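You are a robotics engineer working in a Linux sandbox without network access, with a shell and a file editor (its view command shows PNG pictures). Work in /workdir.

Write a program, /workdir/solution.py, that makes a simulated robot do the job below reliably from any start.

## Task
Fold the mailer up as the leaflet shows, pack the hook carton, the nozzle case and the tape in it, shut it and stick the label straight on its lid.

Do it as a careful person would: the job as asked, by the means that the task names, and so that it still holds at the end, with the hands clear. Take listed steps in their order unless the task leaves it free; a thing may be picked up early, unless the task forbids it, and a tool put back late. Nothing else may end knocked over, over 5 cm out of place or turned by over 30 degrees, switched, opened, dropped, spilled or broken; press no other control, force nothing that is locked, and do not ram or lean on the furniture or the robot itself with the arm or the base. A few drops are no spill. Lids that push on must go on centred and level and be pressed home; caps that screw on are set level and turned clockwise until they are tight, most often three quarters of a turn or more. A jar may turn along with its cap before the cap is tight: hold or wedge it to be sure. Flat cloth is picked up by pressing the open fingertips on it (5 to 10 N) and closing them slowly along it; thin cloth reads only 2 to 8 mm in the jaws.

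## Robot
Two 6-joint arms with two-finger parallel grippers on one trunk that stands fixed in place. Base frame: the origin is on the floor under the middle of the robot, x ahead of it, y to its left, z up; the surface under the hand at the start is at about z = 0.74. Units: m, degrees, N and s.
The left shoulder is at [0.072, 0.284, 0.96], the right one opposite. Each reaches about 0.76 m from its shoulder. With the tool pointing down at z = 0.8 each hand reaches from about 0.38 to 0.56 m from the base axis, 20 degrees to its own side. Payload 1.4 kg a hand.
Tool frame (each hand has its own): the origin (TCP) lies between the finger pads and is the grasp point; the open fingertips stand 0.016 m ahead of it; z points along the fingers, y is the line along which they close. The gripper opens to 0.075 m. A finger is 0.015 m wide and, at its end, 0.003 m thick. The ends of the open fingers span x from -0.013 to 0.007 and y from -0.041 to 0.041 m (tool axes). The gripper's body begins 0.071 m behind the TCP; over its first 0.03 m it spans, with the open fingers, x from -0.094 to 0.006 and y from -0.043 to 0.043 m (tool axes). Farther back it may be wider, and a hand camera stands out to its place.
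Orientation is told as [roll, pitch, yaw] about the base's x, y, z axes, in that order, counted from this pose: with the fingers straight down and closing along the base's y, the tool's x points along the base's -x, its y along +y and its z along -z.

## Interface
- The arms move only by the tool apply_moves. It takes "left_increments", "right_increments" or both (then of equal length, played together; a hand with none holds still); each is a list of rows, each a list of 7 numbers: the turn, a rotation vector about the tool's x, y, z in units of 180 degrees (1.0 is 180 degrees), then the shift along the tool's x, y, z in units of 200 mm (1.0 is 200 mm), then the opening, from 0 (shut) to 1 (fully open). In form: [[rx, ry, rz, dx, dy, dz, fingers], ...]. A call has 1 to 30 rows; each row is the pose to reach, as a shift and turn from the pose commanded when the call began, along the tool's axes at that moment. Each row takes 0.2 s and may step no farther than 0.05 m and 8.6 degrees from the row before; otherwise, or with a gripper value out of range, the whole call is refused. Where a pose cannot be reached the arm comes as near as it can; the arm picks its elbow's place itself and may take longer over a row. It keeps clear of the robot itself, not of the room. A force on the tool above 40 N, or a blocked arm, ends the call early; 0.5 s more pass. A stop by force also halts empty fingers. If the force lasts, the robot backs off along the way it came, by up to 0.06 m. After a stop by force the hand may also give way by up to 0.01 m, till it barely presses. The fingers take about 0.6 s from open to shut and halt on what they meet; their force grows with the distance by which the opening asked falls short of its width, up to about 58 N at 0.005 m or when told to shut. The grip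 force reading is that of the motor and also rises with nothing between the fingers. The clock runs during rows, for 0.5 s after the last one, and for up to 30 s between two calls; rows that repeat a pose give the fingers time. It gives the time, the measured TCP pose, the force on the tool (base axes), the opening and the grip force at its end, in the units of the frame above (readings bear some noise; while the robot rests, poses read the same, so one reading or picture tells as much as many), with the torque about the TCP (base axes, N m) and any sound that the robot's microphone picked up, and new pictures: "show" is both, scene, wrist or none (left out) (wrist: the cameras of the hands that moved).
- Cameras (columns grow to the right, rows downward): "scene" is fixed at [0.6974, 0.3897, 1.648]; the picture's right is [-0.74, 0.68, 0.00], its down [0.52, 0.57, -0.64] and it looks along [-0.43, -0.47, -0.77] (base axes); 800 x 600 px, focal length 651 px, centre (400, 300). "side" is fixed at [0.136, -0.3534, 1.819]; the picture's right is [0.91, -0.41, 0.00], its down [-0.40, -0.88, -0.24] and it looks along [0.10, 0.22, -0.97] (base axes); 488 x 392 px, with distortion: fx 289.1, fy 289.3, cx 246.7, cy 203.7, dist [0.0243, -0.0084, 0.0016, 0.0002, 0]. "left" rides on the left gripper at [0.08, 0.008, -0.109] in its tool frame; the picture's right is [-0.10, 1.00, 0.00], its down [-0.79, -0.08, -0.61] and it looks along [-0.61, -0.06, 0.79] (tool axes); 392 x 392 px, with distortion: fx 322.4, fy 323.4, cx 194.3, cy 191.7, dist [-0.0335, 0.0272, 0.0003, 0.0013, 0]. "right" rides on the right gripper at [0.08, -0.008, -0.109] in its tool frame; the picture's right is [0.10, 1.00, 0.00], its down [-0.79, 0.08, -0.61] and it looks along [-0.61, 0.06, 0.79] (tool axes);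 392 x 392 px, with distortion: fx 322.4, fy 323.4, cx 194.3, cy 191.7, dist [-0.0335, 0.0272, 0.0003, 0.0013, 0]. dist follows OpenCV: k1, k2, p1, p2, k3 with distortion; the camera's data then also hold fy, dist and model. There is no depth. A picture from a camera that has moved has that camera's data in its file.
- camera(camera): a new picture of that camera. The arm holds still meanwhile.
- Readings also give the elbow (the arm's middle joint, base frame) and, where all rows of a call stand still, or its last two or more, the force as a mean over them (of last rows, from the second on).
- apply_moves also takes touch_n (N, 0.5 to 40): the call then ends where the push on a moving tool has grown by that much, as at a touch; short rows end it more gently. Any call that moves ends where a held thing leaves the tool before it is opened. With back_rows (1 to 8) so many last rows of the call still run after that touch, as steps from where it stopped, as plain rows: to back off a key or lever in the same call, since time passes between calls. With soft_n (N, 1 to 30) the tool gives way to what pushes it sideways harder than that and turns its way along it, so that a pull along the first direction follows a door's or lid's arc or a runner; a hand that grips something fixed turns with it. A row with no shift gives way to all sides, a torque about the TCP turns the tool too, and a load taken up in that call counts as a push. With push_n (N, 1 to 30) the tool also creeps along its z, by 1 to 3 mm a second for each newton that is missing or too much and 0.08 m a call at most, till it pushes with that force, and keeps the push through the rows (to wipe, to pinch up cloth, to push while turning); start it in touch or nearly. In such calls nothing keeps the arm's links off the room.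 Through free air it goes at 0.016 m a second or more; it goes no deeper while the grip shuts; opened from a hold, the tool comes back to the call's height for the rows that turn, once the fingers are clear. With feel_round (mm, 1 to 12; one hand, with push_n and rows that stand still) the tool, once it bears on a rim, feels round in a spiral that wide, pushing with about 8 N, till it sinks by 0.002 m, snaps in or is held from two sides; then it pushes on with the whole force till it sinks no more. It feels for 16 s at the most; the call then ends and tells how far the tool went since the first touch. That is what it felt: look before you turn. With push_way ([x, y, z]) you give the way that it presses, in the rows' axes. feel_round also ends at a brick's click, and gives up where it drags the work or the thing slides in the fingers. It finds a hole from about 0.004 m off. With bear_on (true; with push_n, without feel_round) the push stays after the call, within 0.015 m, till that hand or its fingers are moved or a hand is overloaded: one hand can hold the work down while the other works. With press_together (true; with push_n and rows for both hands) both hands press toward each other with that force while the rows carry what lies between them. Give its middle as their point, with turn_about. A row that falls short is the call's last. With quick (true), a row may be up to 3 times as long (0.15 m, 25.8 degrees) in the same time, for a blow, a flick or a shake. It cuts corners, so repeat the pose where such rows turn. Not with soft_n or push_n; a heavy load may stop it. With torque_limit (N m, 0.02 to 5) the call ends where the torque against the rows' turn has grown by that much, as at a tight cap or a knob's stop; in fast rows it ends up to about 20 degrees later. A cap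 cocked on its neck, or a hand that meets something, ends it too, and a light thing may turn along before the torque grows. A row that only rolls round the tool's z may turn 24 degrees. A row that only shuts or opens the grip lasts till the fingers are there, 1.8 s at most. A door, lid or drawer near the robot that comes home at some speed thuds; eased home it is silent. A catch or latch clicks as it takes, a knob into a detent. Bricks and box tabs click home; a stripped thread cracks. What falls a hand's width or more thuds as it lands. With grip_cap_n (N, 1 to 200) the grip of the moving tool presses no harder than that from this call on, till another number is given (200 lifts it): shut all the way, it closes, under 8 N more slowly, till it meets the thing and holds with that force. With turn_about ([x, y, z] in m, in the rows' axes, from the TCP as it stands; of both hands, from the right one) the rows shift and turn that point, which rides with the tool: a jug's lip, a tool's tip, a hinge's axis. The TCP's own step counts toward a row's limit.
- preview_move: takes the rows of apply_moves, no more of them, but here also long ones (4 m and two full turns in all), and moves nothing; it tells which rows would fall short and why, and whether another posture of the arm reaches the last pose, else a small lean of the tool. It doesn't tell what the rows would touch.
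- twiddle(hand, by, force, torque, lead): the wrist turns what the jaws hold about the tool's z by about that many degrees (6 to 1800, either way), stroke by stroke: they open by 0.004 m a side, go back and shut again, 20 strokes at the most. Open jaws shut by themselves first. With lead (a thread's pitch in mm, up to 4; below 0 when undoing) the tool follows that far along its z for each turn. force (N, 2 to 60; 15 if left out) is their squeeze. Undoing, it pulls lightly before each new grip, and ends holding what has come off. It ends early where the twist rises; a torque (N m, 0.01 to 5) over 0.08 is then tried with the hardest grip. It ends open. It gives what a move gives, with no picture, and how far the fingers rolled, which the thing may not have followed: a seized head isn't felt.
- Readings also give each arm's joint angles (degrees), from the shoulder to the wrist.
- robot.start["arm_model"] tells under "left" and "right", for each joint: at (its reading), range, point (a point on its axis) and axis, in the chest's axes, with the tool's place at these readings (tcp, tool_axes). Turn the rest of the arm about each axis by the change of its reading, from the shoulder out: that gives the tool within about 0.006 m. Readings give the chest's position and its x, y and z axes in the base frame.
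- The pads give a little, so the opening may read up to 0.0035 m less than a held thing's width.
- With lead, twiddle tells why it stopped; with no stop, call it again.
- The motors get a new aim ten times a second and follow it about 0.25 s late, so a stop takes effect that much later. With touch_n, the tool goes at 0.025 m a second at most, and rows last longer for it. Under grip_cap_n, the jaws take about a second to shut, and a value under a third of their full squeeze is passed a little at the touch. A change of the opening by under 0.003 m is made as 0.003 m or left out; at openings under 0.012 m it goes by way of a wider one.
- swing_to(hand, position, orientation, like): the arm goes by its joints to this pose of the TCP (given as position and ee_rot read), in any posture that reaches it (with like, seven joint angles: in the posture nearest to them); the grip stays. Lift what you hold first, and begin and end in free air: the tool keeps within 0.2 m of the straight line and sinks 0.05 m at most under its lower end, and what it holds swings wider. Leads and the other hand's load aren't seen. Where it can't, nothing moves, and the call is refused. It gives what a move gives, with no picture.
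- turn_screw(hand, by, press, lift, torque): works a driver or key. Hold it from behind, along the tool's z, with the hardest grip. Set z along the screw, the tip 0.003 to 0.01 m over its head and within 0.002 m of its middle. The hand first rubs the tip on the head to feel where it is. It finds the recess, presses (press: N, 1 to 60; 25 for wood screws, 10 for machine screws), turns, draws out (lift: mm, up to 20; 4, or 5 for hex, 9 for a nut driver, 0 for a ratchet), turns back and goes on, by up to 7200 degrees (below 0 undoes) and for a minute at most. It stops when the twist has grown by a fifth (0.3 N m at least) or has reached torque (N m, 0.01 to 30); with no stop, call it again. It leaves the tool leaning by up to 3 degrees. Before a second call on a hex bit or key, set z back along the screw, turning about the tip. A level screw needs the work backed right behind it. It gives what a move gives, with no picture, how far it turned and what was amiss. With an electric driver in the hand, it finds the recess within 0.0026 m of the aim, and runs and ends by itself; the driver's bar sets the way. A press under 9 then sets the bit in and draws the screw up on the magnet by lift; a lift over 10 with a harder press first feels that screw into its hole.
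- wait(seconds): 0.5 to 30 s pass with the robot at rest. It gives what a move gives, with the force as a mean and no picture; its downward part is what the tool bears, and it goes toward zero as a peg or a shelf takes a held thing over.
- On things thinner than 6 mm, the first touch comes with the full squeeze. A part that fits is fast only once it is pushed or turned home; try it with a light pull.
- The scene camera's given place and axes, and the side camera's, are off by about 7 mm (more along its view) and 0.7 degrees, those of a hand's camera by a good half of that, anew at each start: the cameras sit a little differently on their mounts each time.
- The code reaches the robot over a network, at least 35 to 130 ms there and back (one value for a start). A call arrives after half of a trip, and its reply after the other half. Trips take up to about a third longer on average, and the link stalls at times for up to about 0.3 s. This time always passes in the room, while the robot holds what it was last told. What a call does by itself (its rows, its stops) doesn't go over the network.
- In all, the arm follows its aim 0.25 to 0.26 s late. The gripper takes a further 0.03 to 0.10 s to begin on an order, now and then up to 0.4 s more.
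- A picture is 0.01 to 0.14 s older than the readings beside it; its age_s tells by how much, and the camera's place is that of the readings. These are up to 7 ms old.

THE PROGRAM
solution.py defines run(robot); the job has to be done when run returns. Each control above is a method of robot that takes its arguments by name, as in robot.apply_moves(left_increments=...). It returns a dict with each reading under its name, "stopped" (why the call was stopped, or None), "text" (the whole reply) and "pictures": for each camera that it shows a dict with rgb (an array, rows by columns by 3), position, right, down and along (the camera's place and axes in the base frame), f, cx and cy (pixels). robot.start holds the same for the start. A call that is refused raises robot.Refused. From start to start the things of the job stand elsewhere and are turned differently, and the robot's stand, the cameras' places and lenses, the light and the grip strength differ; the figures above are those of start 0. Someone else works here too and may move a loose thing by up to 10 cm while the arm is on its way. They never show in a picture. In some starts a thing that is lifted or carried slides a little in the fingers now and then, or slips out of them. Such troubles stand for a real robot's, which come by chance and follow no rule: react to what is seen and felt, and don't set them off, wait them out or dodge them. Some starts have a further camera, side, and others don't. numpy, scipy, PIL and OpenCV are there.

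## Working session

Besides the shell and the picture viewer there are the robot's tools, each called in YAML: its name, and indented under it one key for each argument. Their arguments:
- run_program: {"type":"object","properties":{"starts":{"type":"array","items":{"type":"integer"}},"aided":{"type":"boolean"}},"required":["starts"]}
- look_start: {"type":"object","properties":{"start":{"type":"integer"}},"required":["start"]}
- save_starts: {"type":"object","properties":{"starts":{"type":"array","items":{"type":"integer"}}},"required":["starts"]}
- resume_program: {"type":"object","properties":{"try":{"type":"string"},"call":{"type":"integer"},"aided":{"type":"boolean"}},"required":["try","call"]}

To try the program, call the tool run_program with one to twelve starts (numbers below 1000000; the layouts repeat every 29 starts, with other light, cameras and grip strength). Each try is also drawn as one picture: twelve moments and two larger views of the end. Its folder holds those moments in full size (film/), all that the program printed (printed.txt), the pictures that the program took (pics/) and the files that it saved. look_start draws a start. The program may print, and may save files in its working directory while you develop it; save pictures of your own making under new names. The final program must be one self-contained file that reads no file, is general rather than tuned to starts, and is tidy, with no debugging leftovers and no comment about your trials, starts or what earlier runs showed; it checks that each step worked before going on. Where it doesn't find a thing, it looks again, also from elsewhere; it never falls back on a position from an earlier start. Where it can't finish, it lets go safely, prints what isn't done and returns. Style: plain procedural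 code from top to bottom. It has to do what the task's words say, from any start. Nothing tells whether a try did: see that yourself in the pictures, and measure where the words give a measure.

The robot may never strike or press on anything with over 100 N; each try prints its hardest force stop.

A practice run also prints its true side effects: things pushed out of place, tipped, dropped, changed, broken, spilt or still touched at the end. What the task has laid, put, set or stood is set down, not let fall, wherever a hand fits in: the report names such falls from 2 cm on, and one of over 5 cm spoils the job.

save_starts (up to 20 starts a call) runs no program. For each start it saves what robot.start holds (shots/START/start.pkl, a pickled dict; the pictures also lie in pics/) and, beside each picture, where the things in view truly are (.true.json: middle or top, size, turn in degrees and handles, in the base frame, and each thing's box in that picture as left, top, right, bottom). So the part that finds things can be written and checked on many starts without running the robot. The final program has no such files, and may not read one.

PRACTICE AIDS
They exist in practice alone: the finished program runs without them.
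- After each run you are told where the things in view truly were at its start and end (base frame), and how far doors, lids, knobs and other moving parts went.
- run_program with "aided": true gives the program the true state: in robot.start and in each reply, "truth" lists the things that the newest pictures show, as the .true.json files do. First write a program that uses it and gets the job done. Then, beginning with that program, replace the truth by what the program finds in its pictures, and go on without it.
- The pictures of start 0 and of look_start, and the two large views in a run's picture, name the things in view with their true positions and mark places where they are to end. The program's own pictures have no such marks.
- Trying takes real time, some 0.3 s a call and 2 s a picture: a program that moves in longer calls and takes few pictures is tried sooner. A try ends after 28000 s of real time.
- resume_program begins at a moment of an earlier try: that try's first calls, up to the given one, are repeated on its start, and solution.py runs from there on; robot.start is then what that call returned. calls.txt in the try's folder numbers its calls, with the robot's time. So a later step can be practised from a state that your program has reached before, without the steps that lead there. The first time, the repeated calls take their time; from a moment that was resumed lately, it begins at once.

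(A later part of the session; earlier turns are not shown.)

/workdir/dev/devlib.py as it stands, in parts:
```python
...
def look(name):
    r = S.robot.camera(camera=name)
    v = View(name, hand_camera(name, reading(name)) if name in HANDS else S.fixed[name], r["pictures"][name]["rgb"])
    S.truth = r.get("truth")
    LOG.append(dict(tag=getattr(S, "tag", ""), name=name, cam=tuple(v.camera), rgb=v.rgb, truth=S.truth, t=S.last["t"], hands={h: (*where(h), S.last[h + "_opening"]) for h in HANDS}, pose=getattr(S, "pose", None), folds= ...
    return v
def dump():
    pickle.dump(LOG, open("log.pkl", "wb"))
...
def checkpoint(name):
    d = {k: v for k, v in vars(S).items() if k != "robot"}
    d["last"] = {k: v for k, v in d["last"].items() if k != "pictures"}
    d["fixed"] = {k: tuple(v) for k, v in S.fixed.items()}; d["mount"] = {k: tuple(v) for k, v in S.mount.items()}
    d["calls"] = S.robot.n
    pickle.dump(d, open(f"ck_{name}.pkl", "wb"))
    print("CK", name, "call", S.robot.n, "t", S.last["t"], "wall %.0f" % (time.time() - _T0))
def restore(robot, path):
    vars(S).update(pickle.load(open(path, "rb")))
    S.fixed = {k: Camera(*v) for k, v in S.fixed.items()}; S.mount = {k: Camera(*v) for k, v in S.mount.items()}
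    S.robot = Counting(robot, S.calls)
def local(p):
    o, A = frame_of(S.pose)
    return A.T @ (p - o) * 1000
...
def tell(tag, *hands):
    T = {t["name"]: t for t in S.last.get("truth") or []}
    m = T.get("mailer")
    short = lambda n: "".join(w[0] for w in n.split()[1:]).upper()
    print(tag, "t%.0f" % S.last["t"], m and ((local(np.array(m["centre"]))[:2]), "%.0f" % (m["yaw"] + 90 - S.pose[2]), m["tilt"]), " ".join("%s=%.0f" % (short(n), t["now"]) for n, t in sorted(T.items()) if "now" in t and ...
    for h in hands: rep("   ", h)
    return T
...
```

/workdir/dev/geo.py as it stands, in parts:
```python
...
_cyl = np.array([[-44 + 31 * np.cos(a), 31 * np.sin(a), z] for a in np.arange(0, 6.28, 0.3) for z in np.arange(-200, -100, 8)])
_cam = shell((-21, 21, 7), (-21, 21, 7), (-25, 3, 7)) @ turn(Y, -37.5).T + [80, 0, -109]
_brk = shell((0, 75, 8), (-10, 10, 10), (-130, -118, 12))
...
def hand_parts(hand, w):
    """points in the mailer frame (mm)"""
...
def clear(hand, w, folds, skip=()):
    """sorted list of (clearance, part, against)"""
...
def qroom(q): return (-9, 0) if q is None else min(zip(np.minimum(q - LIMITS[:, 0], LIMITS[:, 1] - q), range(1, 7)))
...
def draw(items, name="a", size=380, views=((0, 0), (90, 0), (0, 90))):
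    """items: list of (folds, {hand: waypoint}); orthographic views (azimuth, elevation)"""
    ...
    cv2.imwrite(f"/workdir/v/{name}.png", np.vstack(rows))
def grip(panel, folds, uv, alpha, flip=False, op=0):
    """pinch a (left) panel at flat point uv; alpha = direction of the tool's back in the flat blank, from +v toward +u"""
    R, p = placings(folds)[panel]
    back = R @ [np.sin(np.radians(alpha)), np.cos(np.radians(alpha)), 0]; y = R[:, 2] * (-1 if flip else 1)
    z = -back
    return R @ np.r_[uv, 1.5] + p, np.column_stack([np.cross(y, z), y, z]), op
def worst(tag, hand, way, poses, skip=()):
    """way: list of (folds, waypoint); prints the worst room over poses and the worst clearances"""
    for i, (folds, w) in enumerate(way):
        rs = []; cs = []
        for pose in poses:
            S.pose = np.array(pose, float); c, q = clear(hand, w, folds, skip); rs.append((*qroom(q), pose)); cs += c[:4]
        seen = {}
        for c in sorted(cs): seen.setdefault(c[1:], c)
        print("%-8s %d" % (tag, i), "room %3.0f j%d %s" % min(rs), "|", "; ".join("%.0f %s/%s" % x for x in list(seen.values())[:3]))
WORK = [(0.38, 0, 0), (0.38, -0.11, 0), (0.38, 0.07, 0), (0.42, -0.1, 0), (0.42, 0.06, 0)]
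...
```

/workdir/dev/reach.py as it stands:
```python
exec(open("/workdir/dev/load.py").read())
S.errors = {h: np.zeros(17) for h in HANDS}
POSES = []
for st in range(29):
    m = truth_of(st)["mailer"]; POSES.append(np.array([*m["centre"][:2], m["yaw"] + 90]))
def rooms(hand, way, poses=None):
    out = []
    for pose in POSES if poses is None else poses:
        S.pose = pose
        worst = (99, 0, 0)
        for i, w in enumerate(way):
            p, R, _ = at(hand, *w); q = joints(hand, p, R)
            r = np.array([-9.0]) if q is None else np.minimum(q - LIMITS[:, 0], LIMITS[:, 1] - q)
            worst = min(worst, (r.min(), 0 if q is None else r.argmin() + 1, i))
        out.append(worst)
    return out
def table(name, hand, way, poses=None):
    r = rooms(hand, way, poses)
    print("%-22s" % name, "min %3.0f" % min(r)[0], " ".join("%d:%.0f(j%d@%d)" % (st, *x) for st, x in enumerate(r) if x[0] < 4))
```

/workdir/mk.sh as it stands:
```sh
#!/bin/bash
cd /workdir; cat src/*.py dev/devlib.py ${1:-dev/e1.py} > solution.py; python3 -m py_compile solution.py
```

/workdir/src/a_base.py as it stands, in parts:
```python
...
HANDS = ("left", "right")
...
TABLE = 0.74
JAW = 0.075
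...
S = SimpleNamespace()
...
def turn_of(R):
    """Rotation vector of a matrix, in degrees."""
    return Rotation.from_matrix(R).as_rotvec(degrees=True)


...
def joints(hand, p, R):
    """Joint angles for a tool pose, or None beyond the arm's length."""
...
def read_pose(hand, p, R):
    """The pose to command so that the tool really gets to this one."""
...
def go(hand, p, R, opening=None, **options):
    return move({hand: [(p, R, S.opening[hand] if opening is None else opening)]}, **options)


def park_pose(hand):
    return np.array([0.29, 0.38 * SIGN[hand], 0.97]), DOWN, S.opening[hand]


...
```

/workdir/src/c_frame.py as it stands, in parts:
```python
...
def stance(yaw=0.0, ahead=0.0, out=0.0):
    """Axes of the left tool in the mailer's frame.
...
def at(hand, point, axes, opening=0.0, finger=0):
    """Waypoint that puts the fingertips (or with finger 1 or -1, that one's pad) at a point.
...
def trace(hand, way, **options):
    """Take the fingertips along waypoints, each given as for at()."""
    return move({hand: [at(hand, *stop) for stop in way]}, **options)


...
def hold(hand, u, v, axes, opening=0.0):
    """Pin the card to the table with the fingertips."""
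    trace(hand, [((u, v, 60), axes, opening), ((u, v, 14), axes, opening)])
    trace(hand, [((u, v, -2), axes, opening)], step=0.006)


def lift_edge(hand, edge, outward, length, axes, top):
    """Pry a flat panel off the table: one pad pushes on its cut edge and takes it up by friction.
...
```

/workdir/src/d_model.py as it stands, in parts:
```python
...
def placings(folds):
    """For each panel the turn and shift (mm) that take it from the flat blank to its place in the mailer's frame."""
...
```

```bash
cd /workdir && sed -i 's/_cam = shell((-21, 21, 7), (-21, 21, 7), (-25, 3, 7))/_cam = shell((-17, 17, 7), (-17, 17, 7), (-25, 3, 7))/' dev/geo.py && cat > dev/p1.py <<'E'
exec(open("/workdir/dev/geo.py").read())
F = lambda th, b: {"back": th, "left back ear": b, "right back ear": b}
for alpha in (33, 40):
    worst("g2 %d" % alpha, "right", [(F(th, b), grip("left back ear", F(th, b), (95, 110), alpha, True, 0)) for th, b in ((35, 45), (60, 40), (80, 20), (100, 0), (120, -12), (142, -18), (88, 30), (88, 60), (88, 90), (88, 120))], WORK, ("back ear", "back", "wing"))
for alpha in (-10, 0, 10):
    worst("g1 %d" % alpha, "right", [(F(th, b), grip("left back ear", F(th, b), (95, 110), alpha, True, 0)) for th, b in ((35, 45), (50, 50), (60, 60))], WORK, ("back ear", "back"))
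E
time python3 dev/p1.py
```

```text
g2 33    0 room  18 j3 (0.42, 0.06, 0) | 19 house/right wing; 25 finger/lid; 36 finger/right outer
g2 33    1 room  48 j5 (0.38, -0.11, 0) | 17 house/right wing; 25 finger/lid; 36 finger/right outer
g2 33    2 room  34 j5 (0.38, -0.11, 0) | 10 house/right wing; 13 cam/table+20; 27 finger/lid
g2 33    3 room  13 j6 (0.38, -0.11, 0) | 1 cam/table+20; 8 house/right wing; 28 finger/lid
g2 33    4 room  -8 j6 (0.38, -0.11, 0) | 9 house/right wing; 12 cam/table+20; 27 finger/lid
g2 33    5 room -17 j6 (0.38, -0.11, 0) | 10 house/right wing; 24 finger/right outer; 24 house/table+20
g2 33    6 room  38 j3 (0.38, 0, 0) | 7 cam/table+20; 13 house/right wing; 26 finger/lid
g2 33    7 room  21 j3 (0.38, -0.11, 0) | 10 cam/table+20; 23 finger/lid; 27 house/right wing
g2 33    8 room  20 j3 (0.38, -0.11, 0) | 11 cam/table+20; 19 finger/lid; 29 cam/front
g2 33    9 room  33 j5 (0.38, 0.07, 0) | 10 cam/table+20; 13 house/lid; 13 house/flap
g2 40    0 room  -9 j0 (0.42, -0.1, 0) | 11 house/right wing; 23 finger/lid; 30 house/lid
g2 40    1 room  49 j4 (0.42, -0.1, 0) | 8 house/right wing; 23 finger/lid; 31 house/lid
g2 40    2 room  41 j5 (0.38, -0.11, 0) | 4 house/right wing; 25 finger/lid; 31 cam/table+20
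g2 40    3 room  20 j6 (0.38, -0.11, 0) | 1 house/right wing; 21 cam/table+20; 26 finger/lid
g2 40    4 room   2 j6 (0.38, -0.11, 0) | 2 house/right wing; 25 finger/lid; 28 cam/table+20
g2 40    5 room  -6 j6 (0.38, -0.11, 0) | 3 house/right wing; 24 finger/right outer; 25 finger/lid
g2 40    6 room  43 j3 (0.38, 0, 0) | 5 house/right wing; 24 finger/lid; 27 cam/table+20
g2 40    7 room  26 j3 (0.38, -0.11, 0) | 18 house/right wing; 21 finger/lid; 29 house/lid
g2 40    8 room  26 j3 (0.38, -0.11, 0) | 17 finger/lid; 25 house/lid; 25 house/flap
g2 40    9 room  40 j6 (0.38, 0.07, 0) | 0 house/lid; 0 house/flap; 12 finger/lid
g1 -10   0 room  38 j5 (0.38, -0.11, 0) | -2 cam/table+20; 15 cam/right inner; 24 cam/right top
g1 -10   1 room  16 j4 (0.38, 0, 0) | -28 cam/table+20; 2 cam/right inner; 6 cam/right top
g1 -10   2 room  -3 j4 (0.38, -0.11, 0) | -42 cam/table+20; 0 cam/right front ear; 10 cam/right outer
g1 0     0 room  39 j5 (0.38, -0.11, 0) | 19 cam/table+20; 26 finger/right wing; 30 finger/lid
g1 0     1 room  36 j3 (0.38, -0.11, 0) | -1 cam/table+20; 18 cam/right inner; 27 finger/right wing
g1 0     2 room  22 j3 (0.38, -0.11, 0) | -14 cam/table+20; 15 cam/right inner; 15 cam/right top
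g1 10    0 room  42 j5 (0.38, -0.11, 0) | 23 finger/right wing; 29 finger/lid; 35 finger/right outer
g1 10    1 room  46 j3 (0.38, 0, 0) | 24 cam/table+20; 24 finger/right wing; 28 finger/lid
g1 10    2 room  30 j3 (0.38, -0.11, 0) | 14 cam/table+20; 25 finger/right wing; 27 finger/lid
real	0m1.716s
user	0m1.747s
sys	0m0.072s
```

```bash
cd /workdir && cat > dev/p1.py <<'E'
exec(open("/workdir/dev/geo.py").read())
F = lambda th, b: {"back": th, "left back ear": b, "right back ear": b}
for alpha, uv in ((45, (86, 120)), (50, (80, 122))):
    worst("g2 %d" % alpha, "right", [(F(th, b), grip("left back ear", F(th, b), uv, alpha, True, 0)) for th, b in ((40, 60), (45, 50), (60, 40), (80, 20), (100, 0), (120, -5), (142, -10), (142, -20), (142, -30))], WORK, ("back ear", "back", "wing"))
S.pose = np.array([0.38, -0.02, 0])
draw([(F(th, b), {"left": grip("left back ear", F(th, b), (86, 120), 45, True, 0)}) for th, b in ((45, 50), (100, 0), (142, -15))], size=360, views=((0, 0), (90, 0)))
E
time python3 dev/p1.py
```

```text
g2 45    0 room  -5 j3 (0.42, 0.06, 0) | 12 house/right wing; 28 house/lid; 30 finger/lid
g2 45    1 room  22 j3 (0.42, 0.06, 0) | 8 house/right wing; 29 house/lid; 31 finger/lid
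g2 45    2 room  44 j4 (0.42, -0.1, 0) | 3 house/right wing; 30 house/lid; 32 finger/right outer
g2 45    3 room  46 j5 (0.38, -0.11, 0) | 0 house/right wing; 27 finger/right outer; 31 cyl/right wing
g2 45    4 room  21 j6 (0.38, -0.11, 0) | 0 house/right wing; 24 cam/table+20; 25 finger/right outer
g2 45    5 room  14 j6 (0.38, -0.11, 0) | 2 house/right wing; 21 cam/table+20; 22 finger/right outer
g2 45    6 room   7 j6 (0.38, -0.11, 0) | 0 house/right wing; 16 house/table+20; 18 finger/right outer
g2 45    7 room  -5 j6 (0.38, -0.11, 0) | 0 house/right wing; 22 finger/right outer; 30 house/table+20
g2 45    8 room -14 j6 (0.38, -0.11, 0) | 1 house/right wing; 27 finger/right outer; 31 house/lid
g2 50    0 room  -9 j0 (0.42, 0.06, 0) | 3 house/right wing; 18 house/lid; 26 house/flap
g2 50    1 room   4 j3 (0.42, 0.06, 0) | 0 house/right wing; 20 house/lid; 28 house/flap
g2 50    2 room  38 j4 (0.42, -0.1, 0) | 0 house/right wing; 21 house/lid; 28 finger/right outer
g2 50    3 room  51 j5 (0.38, -0.11, 0) | 0 house/right wing; 21 finger/right outer; 23 house/lid
g2 50    4 room  25 j6 (0.38, -0.11, 0) | 0 house/right wing; 19 finger/right outer; 23 cyl/right wing
g2 50    5 room  18 j6 (0.38, -0.11, 0) | 0 house/right wing; 17 finger/right outer; 23 cyl/right wing
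g2 50    6 room  12 j6 (0.38, -0.11, 0) | 0 house/right wing; 15 finger/right outer; 15 house/table+20
g2 50    7 room   1 j6 (0.38, -0.11, 0) | 0 house/right wing; 20 finger/right outer; 23 cyl/right wing
g2 50    8 room  -9 j6 (0.38, -0.11, 0) | 0 house/right wing; 22 house/lid; 24 cyl/right wing
real	0m1.149s
user	0m1.319s
sys	0m0.024s
```

View /workdir/v/a.png

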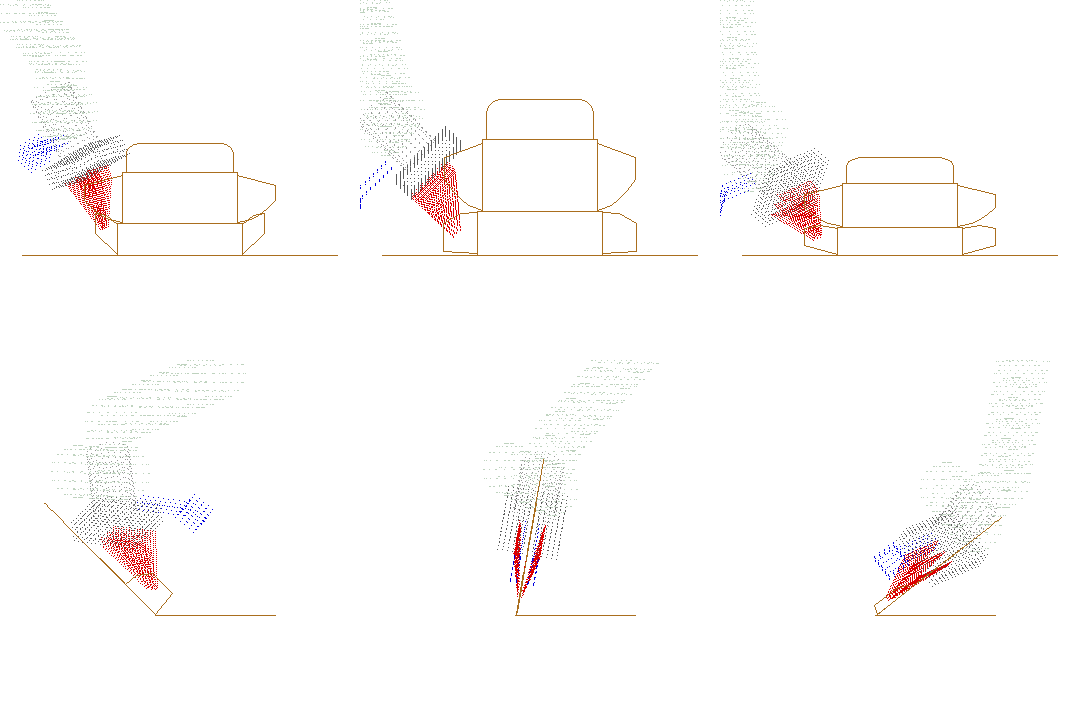

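```bash
cd /workdir && cat >> src/d_model.py <<'E'


def grip(panel, folds, uv, slant, opening=0.0):
    """Stop that pinches a left panel at a point of the flat blank.

    Seen on the flat blank, the hand comes from the left, or by the slant from the lid's side.
    """
    R, p = placings(folds)[panel]
    back = R @ [np.sin(np.radians(slant)), np.cos(np.radians(slant)), 0]
    return R @ np.r_[uv, 1.5] + p, np.column_stack([np.cross(R[:, 2], back), -R[:, 2], -back]), opening
E
python3 - <<'E'
s=open('/workdir/dev/geo.py').read()
s=s[:s.index('def grip(')]+s[s.index('def worst('):]
open('/workdir/dev/geo.py','w').write(s)
E
cat >> dev/devlib.py <<'E'
FULL = {"front": "front wall", "back": "back wall", "lid": "lid", "flap": "tuck flap"}
for _h in HANDS: FULL.update({_h + " front ear": _h + " front ear", _h + " back ear": _h + " back ear", _h + " wing": _h + " lid wing", _h + " outer": _h + " outer wall", _h + " top": _h + " wall top", _h + " inner": _h + " inner wall"})
def true_state(*cams):
    T = {}
    for c in cams or ("scene", "side"):
        look(c); T.update({t["name"]: t for t in S.truth or []})
    m = T["mailer"]; pose = np.array([*m["centre"][:2], (m["yaw"] + 90 + 90) % 180 - 90])
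    piv = [T["mailer " + n] for n in ("back wall", "front wall") if "mailer " + n in T]
    if not hasattr(S, "gauge"): S.gauge = S.pose - pose
    folds = dict(getattr(S, "folds", {}))
    folds.update({k: T["mailer " + n]["now"] for k, n in FULL.items() if "mailer " + n in T})
    return pose + S.gauge, folds, m["tilt"], T
def cheat(tag="", *cams):
    S.tag = tag
    pose, S.folds, tilt, S.T = true_state(*cams)
    print(tag, "t%.0f" % S.last["t"], "moved", local(np.r_[pose[:2], TABLE])[:2], "%.0f" % (pose[2] - S.pose[2]), "tilt", tilt, " ".join("%s=%.0f" % ("".join(w[0] for w in k.split()).upper() if " " in k else k, v) for k, v in S.folds.items() if abs(v) > 1))
    S.pose = pose
E
cat > dev/e1.py <<'E'
def ear(wall, bend, slant, op=0, uv=(92, 114), dz=0):
    p, R, op = grip("left back ear", {"back": wall, "left back ear": bend}, uv, slant, op)
    return p + [0, 0, dz], R, op
def run(robot):
    restore(robot, "/workdir/runs/007_start28/ck_cal.pkl")
    cheat("start")
    hold("left", 75, 55, stance(-90, 5, 20))
    lift_edge("right", (80, 139.5), (0, 1), 49.5, stance(0, 0, 8), 50)
    tell("lifted")
    trace("right", [((92, 165, 60), stance(0, 0, 47), 34), ((92, 160, 16), stance(0, 0, 47), 34)])
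    trace("right", [((92, 105, 16), stance(0, 0, 47), 34)], step=0.02)
    trace("right", [((92, 105, 16), stance(0, 0, 47), 0)], rest=3)
    trace("left", [((75, 55, 60), stance(-90, 5, 20))]); go("left", *park_pose("left"))
    cheat("pinched"); checkpoint("a")
    uv = (92, 111)
    trace("right", [ear(w, 50, 0, 0, uv) for w in (0, 15, 30, 42, 52)], step=0.015); robot.wait(seconds=6); S.robot.n += 1; cheat("w52"); tell("", "right")
    trace("right", [ear(w, 50, 0, 0, uv) for w in (40, 25)], step=0.015)
    trace("right", [ear(25, 50, 0, 10, uv)], rest=2); trace("right", [ear(25, 50, 22, 10, uv)]); trace("right", [ear(25, 50, 22, 0, uv)], rest=3); cheat("regrip")
    trace("right", [ear(w, 50, 22, 0, uv) for w in (40, 55, 70, 78)], step=0.015); robot.wait(seconds=6); S.robot.n += 1; cheat("w78"); tell("", "right")
    trace("right", [ear(w, 50, 22, 0, uv) for w in (60, 43)], step=0.015)
    trace("right", [ear(43, 50, 22, 10, uv)], rest=2); trace("right", [ear(43, 50, 40, 10)]); trace("right", [ear(43, 50, 40)], rest=3); cheat("regrip"); checkpoint("b")
    for way in (((60, 40), (80, 20)), ((90, 10), (100, 0)), ((110, -4), (120, -8)), ((130, -10), (142, -12))):
        trace("right", [ear(w, b, 40) for w, b in way], step=0.015); cheat("w%d" % way[-1][0], "scene"); tell("", "right")
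    robot.wait(seconds=8); S.robot.n += 1
    trace("right", [ear(w, b, 40) for w, b in ((120, -8), (100, 0), (88, 10))], step=0.015); cheat("back"); checkpoint("c")
    trace("right", [ear(88, 10, 40, 20)], rest=3); cheat("open")
    dump()
E
./mk.sh
```

```text
(no output)
```

resume_program:
  try: "007_start28"
  call: 32
  aided: true

```text
start 28: the program ran to its end; ended at 114 s after 52 calls; force stops 0; side effects: order box right back ear is still touched; picture: runs/036_start28/film.png
truly, at the start (base frame, m): mailer middle [0.33, 0.002, 0.741], turned -86.0 degrees; hook carton middle [0.574, -0.285, 0.752], turned -83.0 degrees; mailer inside top [0.334, 0.002, 0.743], turned -86.0 degrees; nozzle case middle [0.494, -0.289, 0.752], turned -93.0 degrees; tape middle [0.414, -0.293, 0.752], turned 93.0 degrees; label middle [0.349, 0.374, 0.815], turned -88.0 degrees; mailer left outer wall middle [0.321, 0.127, 0.741], turned to -0.0 degrees (shut 90.0, open 0.0); mailer left wall top middle [0.319, 0.163, 0.741], turned to 0.0 degrees (shut 90.0, open 0.0); mailer left back ear middle [0.407, 0.121, 0.741], turned to 0.0 degrees (shut 90.0, open 0.0); mailer left front ear middle [0.237, 0.109, 0.741], turned to -0.0 degrees (shut 90.0, open 0.0); mailer left inner wall middle [0.316, 0.198, 0.741], turned to 0.0 degrees (shut 90.0, open 0.0); mailer back wall middle [0.416, 0.007, 0.741], turned to -0.0 degrees (shut 90.0, open 0.0); mailer front wall middle [0.244, -0.004, 0.741], turned to 0.0 degrees (shut 90.0, open 0.0); mailer left lid wing middle [0.494, 0.119, 0.741], turned to 0.0 degrees (shut 90.0, open 0.0); mailer lid middle [0.501, 0.013, 0.741], turned to -0.0 degrees (shut 90.0, open 0.0); mailer right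 outer wall middle [0.338, -0.124, 0.741], turned to -0.0 degrees (shut 90.0, open 0.0)
truly, at the end (base frame, m): mailer middle [0.268, 0.152, 0.741], turned -72.0 degrees; hook carton middle [0.574, -0.285, 0.752], turned -83.0 degrees; mailer inside top [0.272, 0.153, 0.743], turned -72.0 degrees; nozzle case middle [0.494, -0.289, 0.752], turned -93.0 degrees; tape middle [0.414, -0.293, 0.752], turned 93.0 degrees; label middle [0.349, 0.374, 0.815], turned -88.0 degrees; mailer right back ear middle [0.358, 0.062, 0.772], turned to 3.2 degrees (shut 90.0, open 0.0); mailer right wall top middle [0.319, -0.002, 0.742], turned to -0.0 degrees (shut 90.0, open 0.0); mailer right outer wall middle [0.308, 0.032, 0.742], turned to 0.0 degrees (shut 90.0, open 0.0); mailer right inner wall middle [0.33, -0.035, 0.742], turned to -0.0 degrees (shut 90.0, open 0.0); mailer right lid wing middle [0.373, 0.075, 0.857], turned to -9.4 degrees (shut 90.0, open 0.0); mailer right front ear middle [0.223, 0.017, 0.742], turned to 0.0 degrees (shut 90.0, open 0.0); mailer back wall middle [0.324, 0.17, 0.774], turned to 81.9 degrees (shut 90.0, open 0.0); mailer left lid wing middle [0.302, 0.275, 0.858], turned to 0.0 degrees (shut 90.0, open 0.0); mailer lid middle [0.336, 0.174, 0.858], turned to -0.9 degrees (shut 90.0, open 0.0); mailer front wall middle [0.186, 0.125, 0.742], turned to 0.7 degrees (shut 90.0, open 0.0)
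truly, parts that move: mailer left outer wall turns from 90 (shut) to 0 (open) degrees: -0 at the start, -0 to -0 on the way, 0 at the end; mailer left wall top turns from 90 (shut) to 0 (open) degrees: 0 at the start, 0 to 0 on the way, -0 at the end; mailer left back ear turns from 90 (shut) to 0 (open) degrees: 0 at the start, 0 to 0 on the way, 0 at the end; mailer left front ear turns from 90 (shut) to 0 (open) degrees: -0 at the start, -0 to -0 on the way, -0 at the end; mailer left inner wall turns from 90 (shut) to 0 (open) degrees: 0 at the start, 0 to 0 on the way, -0 at the end; mailer back wall turns from 90 (shut) to 0 (open) degrees: -0 at the start, -0 to 140.4 on the way, 81.9 at the end; mailer front wall turns from 90 (shut) to 0 (open) degrees: 0 at the start, 0 to 1.8 on the way, 0.7 at the end; mailer left lid wing turns from 90 (shut) to 0 (open) degrees: 0 at the start, 0 to 0 on the way, 0 at the end
start t38 moved [0. 0.] 0 tilt 0 
lifted t55 (array([ 7.6, -1.5]), '-0', 0) RBE=18
pinched t64 moved [0. 0.] 0 tilt 0 RBE=43
CK a call 49 t 63.8 wall 40
w52 t66 moved [0.2 3. ] -1 tilt 2 back=49 RBE=48 front=2
 t66 (array([ 7.7, -1.4]), '-0', 2) BW=49 FW=2 RBE=48
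    r tip [  62.7 -103.6   41.8] lag [-3.6  1.8  0.5] rot [0.9 1.5 0.3] F [ 2.3 -0.6 -0.7] op 2.1 
regrip t79 moved [-5.5  8.3] 2 tilt 2 back=21 lid=-1 RBE=49 front=2
w78 t81 moved [-2.1 10.2] 4 tilt 0 back=72 lid=-1 RBE=52
 t81 (array([ 7.5, -2.2]), '-0', 0) BW=72 L=-1 RBE=52
    r tip [  38.2 -110.9   45.1] lag [-2.   5.9  3.1] rot [2.3 1.1 0.2] F [1.1 0.4 3.7] op 2.1 
regrip t94 moved [-6.1 18.2] 0 tilt 0 back=36 lid=-1 RBE=47
CK b call 69 t 94.1 wall 97
w80 t96 moved [-9.2 11.7] 8 tilt 0 back=76 lid=-1 RBE=28
 t96 (array([ 7.1, -3.2]), '-0', 0) BW=76 L=-1 RBE=28
    r tip [  44.7 -124.7   46.5] lag [0.9 6.9 6.1] rot [ 2.6  0.5 -0.4] F [3.1 0.8 1.1] op 2.1 
w100 t98 moved [-7.3 16.9] 6 tilt 2 back=99 lid=-1 RBE=7 RW=-5
 t98 (array([ 6.7, -3.9]), '-0', 2) BW=99 L=-1 RBE=7 RLW=-5
    r tip [  41.8 -127.9   47.8] lag [1.2 8.  8.8] rot [3.2 0.3 0.1] F [ 2.7 -2.   0.8] op 2.1 
w120 t100 moved [-2.2 22.7] 1 tilt 1 back=120 RBE=-6 RW=-17
 t100 (array([ 6.7, -4. ]), '-0', 1) BW=120 RBE=-6 RLW=-17
    r tip [  34.5 -128.5   42.7] lag [-3.2  8.6  6.6] rot [3.4 0.4 1. ] F [ 3.3 -1.7  1. ] op 2.1 
w142 t101 moved [ 4.9 23. ] -2 tilt 2 back=140 RBE=-12 RW=-21 front=2
 t101 (array([ 6.8, -3.8]), '-0', 2) BW=140 FW=2 RBE=-12 RLW=-21
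    r tip [  24.7 -128.6   35.3] lag [-2.3  7.1  6.5] rot [2.8 0.8 1. ] F [ 1.4 -1.4  3.7] op 2.1 
back t112 moved [13.6 27.9] -6 tilt 1 back=88 RBE=3 RW=-9
CK c call 81 t 112.4 wall 135
open t114 moved [-2.8 15.4] 2 tilt 0 back=82 RBE=3 RW=-9
```

```bash
cd /workdir && cat > dev/p1.py <<'E'
exec(open("/workdir/dev/geo.py").read())
def flipped(w): return w[0], w[1] * [-1, -1, 1], w[2]
F = lambda th, b: {"back": 86, "front": th, "left front ear": b, "right front ear": b}
for flip in (0, 1):
  for alpha in (0, 20, 35, 45, 55, 70):
    print("flip", flip, "alpha", alpha)
    for th in (0, 25, 50, 75, 100, 120, 143):
        best = []
        for b in range(-80, 91 if th < 95 else 1, 10):
            w = grip("left front ear", F(th, b), (-92, 112), -alpha)
            if flip: w = flipped(w)
            sc = []
            for pose in ((0.39, -0.1, 0), (0.39, 0.06, 0), (0.42, -0.1, 0)):
                S.pose = np.array(pose); p, R, _ = at("right", *w); r = qroom(joints("right", p, R))
                if r[0] < -5: sc.append((r[0], r, (0, "", ""))); break
                c, q = clear("right", w, F(th, b), ("front ear", "front")); sc.append((min(r[0], c[0][0]), r, c[0]))
            best.append((*min(sc), b))
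        ok = [x[3] for x in best if x[0] > 2]
        _, r, c, b = max(best)
        if _ > -8: print("  th", th, (min(ok), max(ok)) if ok else "-", "best b", b, "room %.0f j%d" % r, "%.0f %s/%s" % c)
E
time python3 dev/p1.py
```

```text
flip 0 alpha 0
  th 0 (40, 90) best b 80 room 45 j3 35 finger/right outer
  th 25 (50, 50) best b 50 room 28 j4 8 house/table+20
  th 75 - best b 0 room -8 j4 0 /
  th 100 - best b 0 room -7 j4 0 /
  th 120 - best b 0 room -7 j4 0 /
  th 143 - best b 0 room -6 j4 0 /
flip 0 alpha 20
  th 0 (40, 90) best b 50 room 20 j3 18 cam/body
  th 25 (40, 80) best b 60 room 56 j3 35 finger/right outer
  th 50 (50, 50) best b 50 room 25 j4 15 house/table+20
  th 143 - best b -30 room -6 j6 0 /
flip 0 alpha 35
  th 0 (60, 90) best b 90 room 15 j3 16 cam/body
  th 25 (30, 90) best b 90 room 43 j3 30 cam/body
  th 50 (30, 60) best b 40 room 49 j3 29 house/table+20
  th 75 (40, 50) best b 50 room 11 j4 10 house/right wing
flip 0 alpha 45
  th 0 - best b 90 room 7 j3 -0 arm/body
  th 25 (30, 90) best b 90 room 33 j3 13 cam/body
  th 50 (20, 80) best b 40 room 41 j3 35 finger/right outer
  th 75 (0, 50) best b 40 room 32 j4 30 house/table+20
  th 100 (0, 0) best b 0 room 5 j6 7 house/table+20
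flip 0 alpha 55
  th 25 (40, 90) best b 90 room 23 j3 10 cam/body
  th 50 (10, 90) best b 60 room 41 j3 36 house/right wing
  th 75 (10, 50) best b 30 room 37 j6 34 finger/right outer
  th 100 (0, 0) best b 0 room 4 j6 29 house/table+20
  th 120 (0, 0) best b 0 room 8 j6 7 cam/right wing
  th 143 - best b -10 room -3 j4 2 house/table+20
flip 0 alpha 70
  th 25 (70, 90) best b 90 room 10 j3 13 arm/body
  th 50 (10, 90) best b 90 room 37 j3 30 cam/body
  th 75 (10, 50) best b 40 room 39 j6 35 house/right wing
  th 100 - best b 0 room 1 j6 33 finger/right outer
  th 120 - best b 0 room 7 j6 0 cam/flap
flip 1 alpha 0
  th 143 (-80, -40) best b -50 room 24 j3 23 cam/table+20
flip 1 alpha 20
  th 100 - best b -70 room -5 j3 0 /
  th 120 (-80, -30) best b -50 room 20 j3 28 cam/table+20
  th 143 (-80, -20) best b -80 room 50 j3 31 house/right wing
flip 1 alpha 35
  th 50 - best b 10 room -7 j6 0 /
  th 75 (0, 0) best b 0 room 12 j6 2 cam/table+20
  th 100 (-80, 0) best b -30 room 25 j3 20 cam/table+20
  th 120 (-80, -10) best b -50 room 35 j3 35 finger/right outer
  th 143 - best b -70 room 51 j4 0 house/right wing
flip 1 alpha 45
  th 50 (10, 10) best b 10 room 6 j3 19 arm/body
  th 75 (-30, 10) best b 0 room 25 j6 28 cam/table+20
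  th 100 (-80, 0) best b -20 room 38 j3 32 finger/right outer
  th 120 (-80, -30) best b -80 room 42 j3 40 finger/right outer
  th 143 - best b -70 room 36 j4 0 house/lid
flip 1 alpha 55
  th 25 - best b 50 room -8 j6 0 /
  th 50 (20, 30) best b 20 room 6 j3 18 arm/body
  th 75 (-40, 20) best b 0 room 24 j3 32 finger/right outer
  th 100 (-80, 0) best b -30 room 38 j3 34 finger/right outer
  th 120 (-80, -50) best b -70 room 53 j3 17 house/right wing
  th 143 - best b -70 room 21 j4 0 cyl/right wing
flip 1 alpha 70
  th 25 - best b 60 room -7 j4 0 /
  th 50 (30, 40) best b 40 room 7 j6 37 finger/right outer
  th 75 (-80, 40) best b 10 room 28 j3 34 finger/right outer
  th 100 (-80, 0) best b -70 room 44 j3 41 finger/right outer
  th 120 - best b -60 room 33 j4 0 arm/flap
real	0m11.086s
user	0m11.078s
sys	0m0.100s
```

```bash
cd /workdir && cut -c1-200 runs/033_start28/printed.txt | tail -20; grep -l "FW=[0-9][0-9]" runs/*/printed.txt; ls runs | head -30 | tr '\n' ' '
```

```text
    r tip [169.7 -99.   55.3] lag [ 0.2 -0.1  0.7] rot [ 0.1 -0.3  0.2] F [ 1.3 -0.1 -0.2] op 2.1 
a40 t83 (array([ 8.6, -2.6]), '-0', 0) BW=37 L=3 RBE=22 RLW=31
    r tip [ 146.4 -101.6   88.2] lag [ 1.9 -1.8 -2.2] rot [-0.6  0.  -0.6] F [ 4.2  0.5 -2.9] op 2.1 
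a70 t84 (array([ 8.6, -2.6]), '-0', 3) BW=54 FW=3 RBE=22 RLW=27
    r tip [ 113.5 -102.8  116.9] lag [ 8.8 -2.2 -0.8] rot [-1.3 -1.2 -1.7] F [ 5.5  1.7 -4.6] op 2.1 
a90 t86 (array([ 5.4, -4.4]), '-2', 3) BW=61 FW=4 LOW=1 L=-5 RBE=22 RLW=26
    r tip [  96.2 -105.2  122.3] lag [13.6 -4.6  0.7] rot [-1.6 -3.4 -2.4] F [ 4.1 -0.6  0.2] op 2.1 
a110 t87 (array([ 3.3, -5.2]), '-4', 1) BW=70 FW=2 LOW=1 L=-8 RBE=22 RLW=26
    r tip [  81.  -108.1  121. ] lag [20.4 -7.4  3.3] rot [-2.3 -5.6 -3.5] F [ 5.8 -1.9 -2.4] op 2.1 
a130 t88 (array([ 3.3, -5.2]), '-4', 0) BW=74 FW=1 L=-7 RBE=22 RLW=26
    r tip [  70.8 -107.9  120. ] lag [29.6 -7.3 13.5] rot [-2.3 -9.6 -3.4] F [ 6.  -2.1  4.3] op 2.1 
a150 t89 (array([ 3.3, -5.2]), '-4', 0) BW=69 FW=1 L=5 RBE=22 RLW=25
    r tip [  66.3 -107.9  116.3] lag [39.5 -7.3 26.9] rot [ -2.1 -15.2  -3.2] F [ 6.3 -4.1 14.4] op 2.1 
a166 t90 (array([ 3.3, -5.2]), '-4', 0) BW=61 FW=1 L=19 RBE=22 RLW=25
    r tip [  68.4 -107.6  111.4] lag [48.3 -6.9 38.7] rot [ -1.9 -20.3  -3.4] F [ 7.  -5.  18.2] op 2.1 
back t92 (array([ 4.3, -5.3]), '-3', 1) BW=64 FW=1 L=-5 RBE=22 RLW=26
    r tip [  94.1 -107.6  116.8] lag [11.5 -7.  -4.8] rot [-2.4 -2.5 -2.5] F [-1.9 -2.  -0.4] op 2.1 
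SHORT stopped in row 3 (left hand): the force on the tool passed its limit at 40 N (the readings are from after the stop); the commanded pose is now the measured one []
off t95 (array([ 3.3, -5.2]), '-4', 0) BW=31 FW=1 RBE=22 RLW=15
CK d call 88 t 94.9 wall 46
003_start28 004_start10 005_start28 006_start28 006_start3 007_start28 008_start28 009_start28 010_start28 011_start28 012_start28 013_start28 014_start28 015_start28 016_start28 017_start28 018_start28 019_start28 020_start28 021_start28 022_start28 023_start28 024_start28 025_start28 026_start28 027_start28 028_start28 029_start28 030_start28 031_start28 
```

```bash
cd /workdir && cat >> dev/geo.py <<'E'
from scipy.spatial import cKDTree
def gap(wl, wr):
    A, B = hand_parts("left", wl)[0], hand_parts("right", wr)[0]
    return min((cKDTree(P).query(Q)[0].min(), a, b) for a, P in A.items() for b, Q in B.items())
E
cat >> dev/devlib.py <<'E'
def preview(hand, stops):
    p0, R0 = S.command[hand]; rows = []
    for st in stops:
        p, R, op = at(hand, *st); p, R = read_pose(hand, p, R)
        rows.append([*(turn_of(R0.T @ R) / 180), *(R0.T @ (p - p0) / 0.2), op / JAW])
    return S.robot.preview_move(**{hand + "_increments": rows})
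E
cat > dev/e2.py <<'E'
import re
def run(robot):
    restore(robot, "/workdir/runs/007_start28/ck_cal.pkl")
    S.pose = np.array([0.39, 0, 0.0]); out = []
    first = True
    for ls in ((-90, 5, 25), (0, 0, 35), (0, 30, 20)):
        L = ((16, 25, 20), stance(*ls), 0)
        trace("left", [((16, 25, 80), stance(*ls), 0), L])
        for rs in ((-90, 10, 25), (-90, 40, 25), (80, 10, 30), (0, 35, 20)):
            trace("right", [((-10, -200, 50), stance(*rs), 20)])
            stops = [((-10, v, 50), stance(*rs), 20) for v in range(-170, 40, 7)]
            r = preview("right", stops)
            if first: print(r["text"][:600]); first = False
            out.append((L, stops, r["text"]))
    for rs in ((-90, 10, 25), (-90, 45, 25), (0, 45, 0), (0, 45, 30)):
        trace("right", [((0, -100, 45), stance(*rs), 20)])
        stops = [((u, -100, 45), stance(*rs), 20) for u in range(-10, -280, -9)]
        out.append((L, stops, preview("right", stops)["text"]))
    pickle.dump(out, open("probe.pkl", "wb"))
E
./mk.sh dev/e2.py
```

```text
(no output)
```

resume_program:
  try: "007_start28"
  call: 32

```text
start 28: the program ran to its end; ended at 46 s after 2 calls; force stops 0; side effects: none; picture: runs/037_start28/film.png
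truly, at the start (base frame, m): mailer middle [0.33, 0.002, 0.741], turned -86.0 degrees; hook carton middle [0.574, -0.285, 0.752], turned -83.0 degrees; mailer inside top [0.334, 0.002, 0.743], turned -86.0 degrees; nozzle case middle [0.494, -0.289, 0.752], turned -93.0 degrees; tape middle [0.414, -0.293, 0.752], turned 93.0 degrees; label middle [0.349, 0.374, 0.815], turned -88.0 degrees; mailer left outer wall middle [0.321, 0.127, 0.741], turned to -0.0 degrees (shut 90.0, open 0.0); mailer left wall top middle [0.319, 0.163, 0.741], turned to 0.0 degrees (shut 90.0, open 0.0); mailer left back ear middle [0.407, 0.121, 0.741], turned to 0.0 degrees (shut 90.0, open 0.0); mailer left front ear middle [0.237, 0.109, 0.741], turned to -0.0 degrees (shut 90.0, open 0.0); mailer left inner wall middle [0.316, 0.198, 0.741], turned to 0.0 degrees (shut 90.0, open 0.0); mailer back wall middle [0.416, 0.007, 0.741], turned to -0.0 degrees (shut 90.0, open 0.0); mailer front wall middle [0.244, -0.004, 0.741], turned to 0.0 degrees (shut 90.0, open 0.0); mailer left lid wing middle [0.494, 0.119, 0.741], turned to 0.0 degrees (shut 90.0, open 0.0); mailer lid middle [0.501, 0.013, 0.741], turned to -0.0 degrees (shut 90.0, open 0.0); mailer right outer wall middle [0.338, -0.124, 0.741], turned to -0.0 degrees (shut 90.0, open 0.0)
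truly, at the end (base frame, m): mailer middle [0.33, 0.002, 0.741], turned -86.0 degrees; hook carton middle [0.574, -0.285, 0.752], turned -83.0 degrees; mailer inside top [0.334, 0.002, 0.743], turned -86.0 degrees; nozzle case middle [0.494, -0.289, 0.752], turned -93.0 degrees; tape middle [0.414, -0.293, 0.752], turned 93.0 degrees; label middle [0.349, 0.374, 0.815], turned -88.0 degrees; mailer back wall middle [0.416, 0.007, 0.741], turned to -0.0 degrees (shut 90.0, open 0.0); mailer lid middle [0.501, 0.013, 0.741], turned to -0.0 degrees (shut 90.0, open 0.0); mailer left back ear middle [0.407, 0.121, 0.741], turned to 0.0 degrees (shut 90.0, open 0.0); mailer left lid wing middle [0.494, 0.119, 0.741], turned to 0.0 degrees (shut 90.0, open 0.0); mailer left outer wall middle [0.321, 0.127, 0.741], turned to -0.0 degrees (shut 90.0, open 0.0); mailer right back ear middle [0.422, -0.106, 0.741], turned to 0.0 degrees (shut 90.0, open 0.0); mailer right outer wall middle [0.338, -0.124, 0.741], turned to -0.0 degrees (shut 90.0, open 0.0); mailer right lid wing middle [0.508, -0.093, 0.741], turned to 0.0 degrees (shut 90.0, open 0.0); mailer right wall top middle [0.341, -0.16, 0.741], turned to 0.0 degrees (shut 90.0, open 0.0); mailer left wall top middle [0.319, 0.163, 0.741], turned to 0.0 degrees (shut 90.0, open 0.0)
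truly, parts that move: mailer left outer wall turns from 90 (shut) to 0 (open) degrees: -0 at the start, -0 to -0 on the way, -0 at the end; mailer left wall top turns from 90 (shut) to 0 (open) degrees: 0 at the start, 0 to 0 on the way, 0 at the end; mailer left back ear turns from 90 (shut) to 0 (open) degrees: 0 at the start, 0 to 0 on the way, 0 at the end; mailer left front ear turns from 90 (shut) to 0 (open) degrees: -0 at the start, -0 to -0 on the way, -0 at the end; mailer left inner wall turns from 90 (shut) to 0 (open) degrees: 0 at the start, 0 to 0 on the way, 0 at the end; mailer back wall turns from 90 (shut) to 0 (open) degrees: -0 at the start, -0 to -0 on the way, -0 at the end; mailer front wall turns from 90 (shut) to 0 (open) degrees: 0 at the start, 0 to 0 on the way, 0 at the end; mailer left lid wing turns from 90 (shut) to 0 (open) degrees: 0 at the start, 0 to 0 on the way, 0 at the end
SHORT None ['right hand out of reach, approached as far as the arm can: row 10 (row 10: the arm would meet the other arm; short by 0.008 m and 1.0 degrees)']
```

```bash
cd /workdir && sed -i 's/(-10, -200, 50)/(-10, 200, 50)/; s/range(-170, 40, 7)/range(170, -40, -7)/; s/(0, -100, 45)/(0, 150, 45)/; s/(u, -100, 45)/(u, 150, 45)/' dev/e2.py && ./mk.sh dev/e2.py
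```

```text
(no output)
```

resume_program:
  try: "007_start28"
  call: 32

```text
start 28: the program ran to its end; ended at 50 s after 6 calls; force stops 0; side effects: none; picture: runs/038_start28/film.png
truly, at the start (base frame, m): mailer middle [0.33, 0.002, 0.741], turned -86.0 degrees; hook carton middle [0.574, -0.285, 0.752], turned -83.0 degrees; mailer inside top [0.334, 0.002, 0.743], turned -86.0 degrees; nozzle case middle [0.494, -0.289, 0.752], turned -93.0 degrees; tape middle [0.414, -0.293, 0.752], turned 93.0 degrees; label middle [0.349, 0.374, 0.815], turned -88.0 degrees; mailer left outer wall middle [0.321, 0.127, 0.741], turned to -0.0 degrees (shut 90.0, open 0.0); mailer left wall top middle [0.319, 0.163, 0.741], turned to 0.0 degrees (shut 90.0, open 0.0); mailer left back ear middle [0.407, 0.121, 0.741], turned to 0.0 degrees (shut 90.0, open 0.0); mailer left front ear middle [0.237, 0.109, 0.741], turned to -0.0 degrees (shut 90.0, open 0.0); mailer left inner wall middle [0.316, 0.198, 0.741], turned to 0.0 degrees (shut 90.0, open 0.0); mailer back wall middle [0.416, 0.007, 0.741], turned to -0.0 degrees (shut 90.0, open 0.0); mailer front wall middle [0.244, -0.004, 0.741], turned to 0.0 degrees (shut 90.0, open 0.0); mailer left lid wing middle [0.494, 0.119, 0.741], turned to 0.0 degrees (shut 90.0, open 0.0); mailer lid middle [0.501, 0.013, 0.741], turned to -0.0 degrees (shut 90.0, open 0.0); mailer right outer wall middle [0.338, -0.124, 0.741], turned to -0.0 degrees (shut 90.0, open 0.0)
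truly, at the end (base frame, m): mailer middle [0.33, 0.002, 0.741], turned -86.0 degrees; hook carton middle [0.574, -0.285, 0.752], turned -83.0 degrees; mailer inside top [0.334, 0.002, 0.743], turned -86.0 degrees; nozzle case middle [0.494, -0.289, 0.752], turned -93.0 degrees; tape middle [0.414, -0.293, 0.752], turned 93.0 degrees; label middle [0.349, 0.374, 0.815], turned -88.0 degrees; mailer back wall middle [0.416, 0.007, 0.741], turned to -0.0 degrees (shut 90.0, open 0.0); mailer right inner wall middle [0.343, -0.195, 0.741], turned to 0.0 degrees (shut 90.0, open 0.0); mailer right wall top middle [0.341, -0.16, 0.741], turned to 0.0 degrees (shut 90.0, open 0.0); mailer lid middle [0.501, 0.013, 0.741], turned to -0.0 degrees (shut 90.0, open 0.0); mailer left back ear middle [0.407, 0.121, 0.741], turned to 0.0 degrees (shut 90.0, open 0.0); mailer right outer wall middle [0.338, -0.124, 0.741], turned to -0.0 degrees (shut 90.0, open 0.0); mailer left lid wing middle [0.494, 0.119, 0.741], turned to 0.0 degrees (shut 90.0, open 0.0); mailer right back ear middle [0.422, -0.106, 0.741], turned to 0.0 degrees (shut 90.0, open 0.0); mailer left outer wall middle [0.321, 0.127, 0.741], turned to -0.0 degrees (shut 90.0, open 0.0); order tray middle [0.494, -0.289, 0.746], turned -87.0 degrees
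truly, parts that move: mailer left outer wall turns from 90 (shut) to 0 (open) degrees: -0 at the start, -0 to -0 on the way, -0 at the end; mailer left wall top turns from 90 (shut) to 0 (open) degrees: 0 at the start, 0 to 0 on the way, 0 at the end; mailer left back ear turns from 90 (shut) to 0 (open) degrees: 0 at the start, 0 to 0 on the way, 0 at the end; mailer left front ear turns from 90 (shut) to 0 (open) degrees: -0 at the start, -0 to -0 on the way, -0 at the end; mailer left inner wall turns from 90 (shut) to 0 (open) degrees: 0 at the start, 0 to 0 on the way, 0 at the end; mailer back wall turns from 90 (shut) to 0 (open) degrees: -0 at the start, -0 to -0 on the way, -0 at the end; mailer front wall turns from 90 (shut) to 0 (open) degrees: 0 at the start, 0 to 0 on the way, 0 at the end; mailer left lid wing turns from 90 (shut) to 0 (open) degrees: 0 at the start, 0 to 0 on the way, 0 at the end
right hand would fall short: row 19, 20, 21, 22, 23, 24, 25, 26, 27, 28, 29, 30 (row 19: the arm would meet the other arm; short by 0.006 m and 0.0 degrees; no clear posture reaches the last pose from here)
SHORT None ['right hand out of reach, approached as far as the arm can: row 6 (row 6: joint 6 at its end (1 is at the shoulder); short by 0.001 m and 7.0 degrees)']
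```

```bash
cd /workdir && cat > dev/p2.py <<'E'
exec(open("/workdir/dev/geo.py").read())
import re
S.pose = np.array([0.39, 0, 0.0])
for L, stops, text in pickle.load(open(sorted(glob.glob("/workdir/runs/*/probe.pkl"))[-1], "rb")):
    m = re.search(r"row (\d+): ([^;)]*)", text)
    if not m: print("none", text[:100]); continue
    k = int(m.group(1)) - 1; w = stops[max(k - 1, 0)]
    c, q = clear("right", w, {})
    print(k, w[0], m.group(2), "gap %.0f %s/%s" % gap(L, w), "body", ["%.0f %s" % x[:2] for x in c if x[2] == "body"][:1], qroom(q))
E
python3 dev/p2.py
```

```text
Traceback (most recent call last):
  File "/workdir/dev/p2.py", line 4, in <module>
    for L, stops, text in pickle.load(open(sorted(glob.glob("/workdir/runs/*/probe.pkl"))[-1], "rb")):
                                           ~~~~~~~~~~~~~~~~~~~~~~~~~~~~~~~~~~~~~~~~~~~~~~^^^^
IndexError: list index out of range
```

```bash
cd /workdir && sed -i 's/(80, 10, 30)/(55, 10, 30)/; s/^    pickle.dump(out.*$/    pickle.dump(out, open("probe.pkl", "wb"))/' dev/e2.py && sed -i 's/out.append((L, stops, r\["text"\]))/out.append((L, stops, r["text"])); pickle.dump(out, open("probe.pkl", "wb"))/' dev/e2.py && ./mk.sh dev/e2.py
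```

```text
(no output)
```

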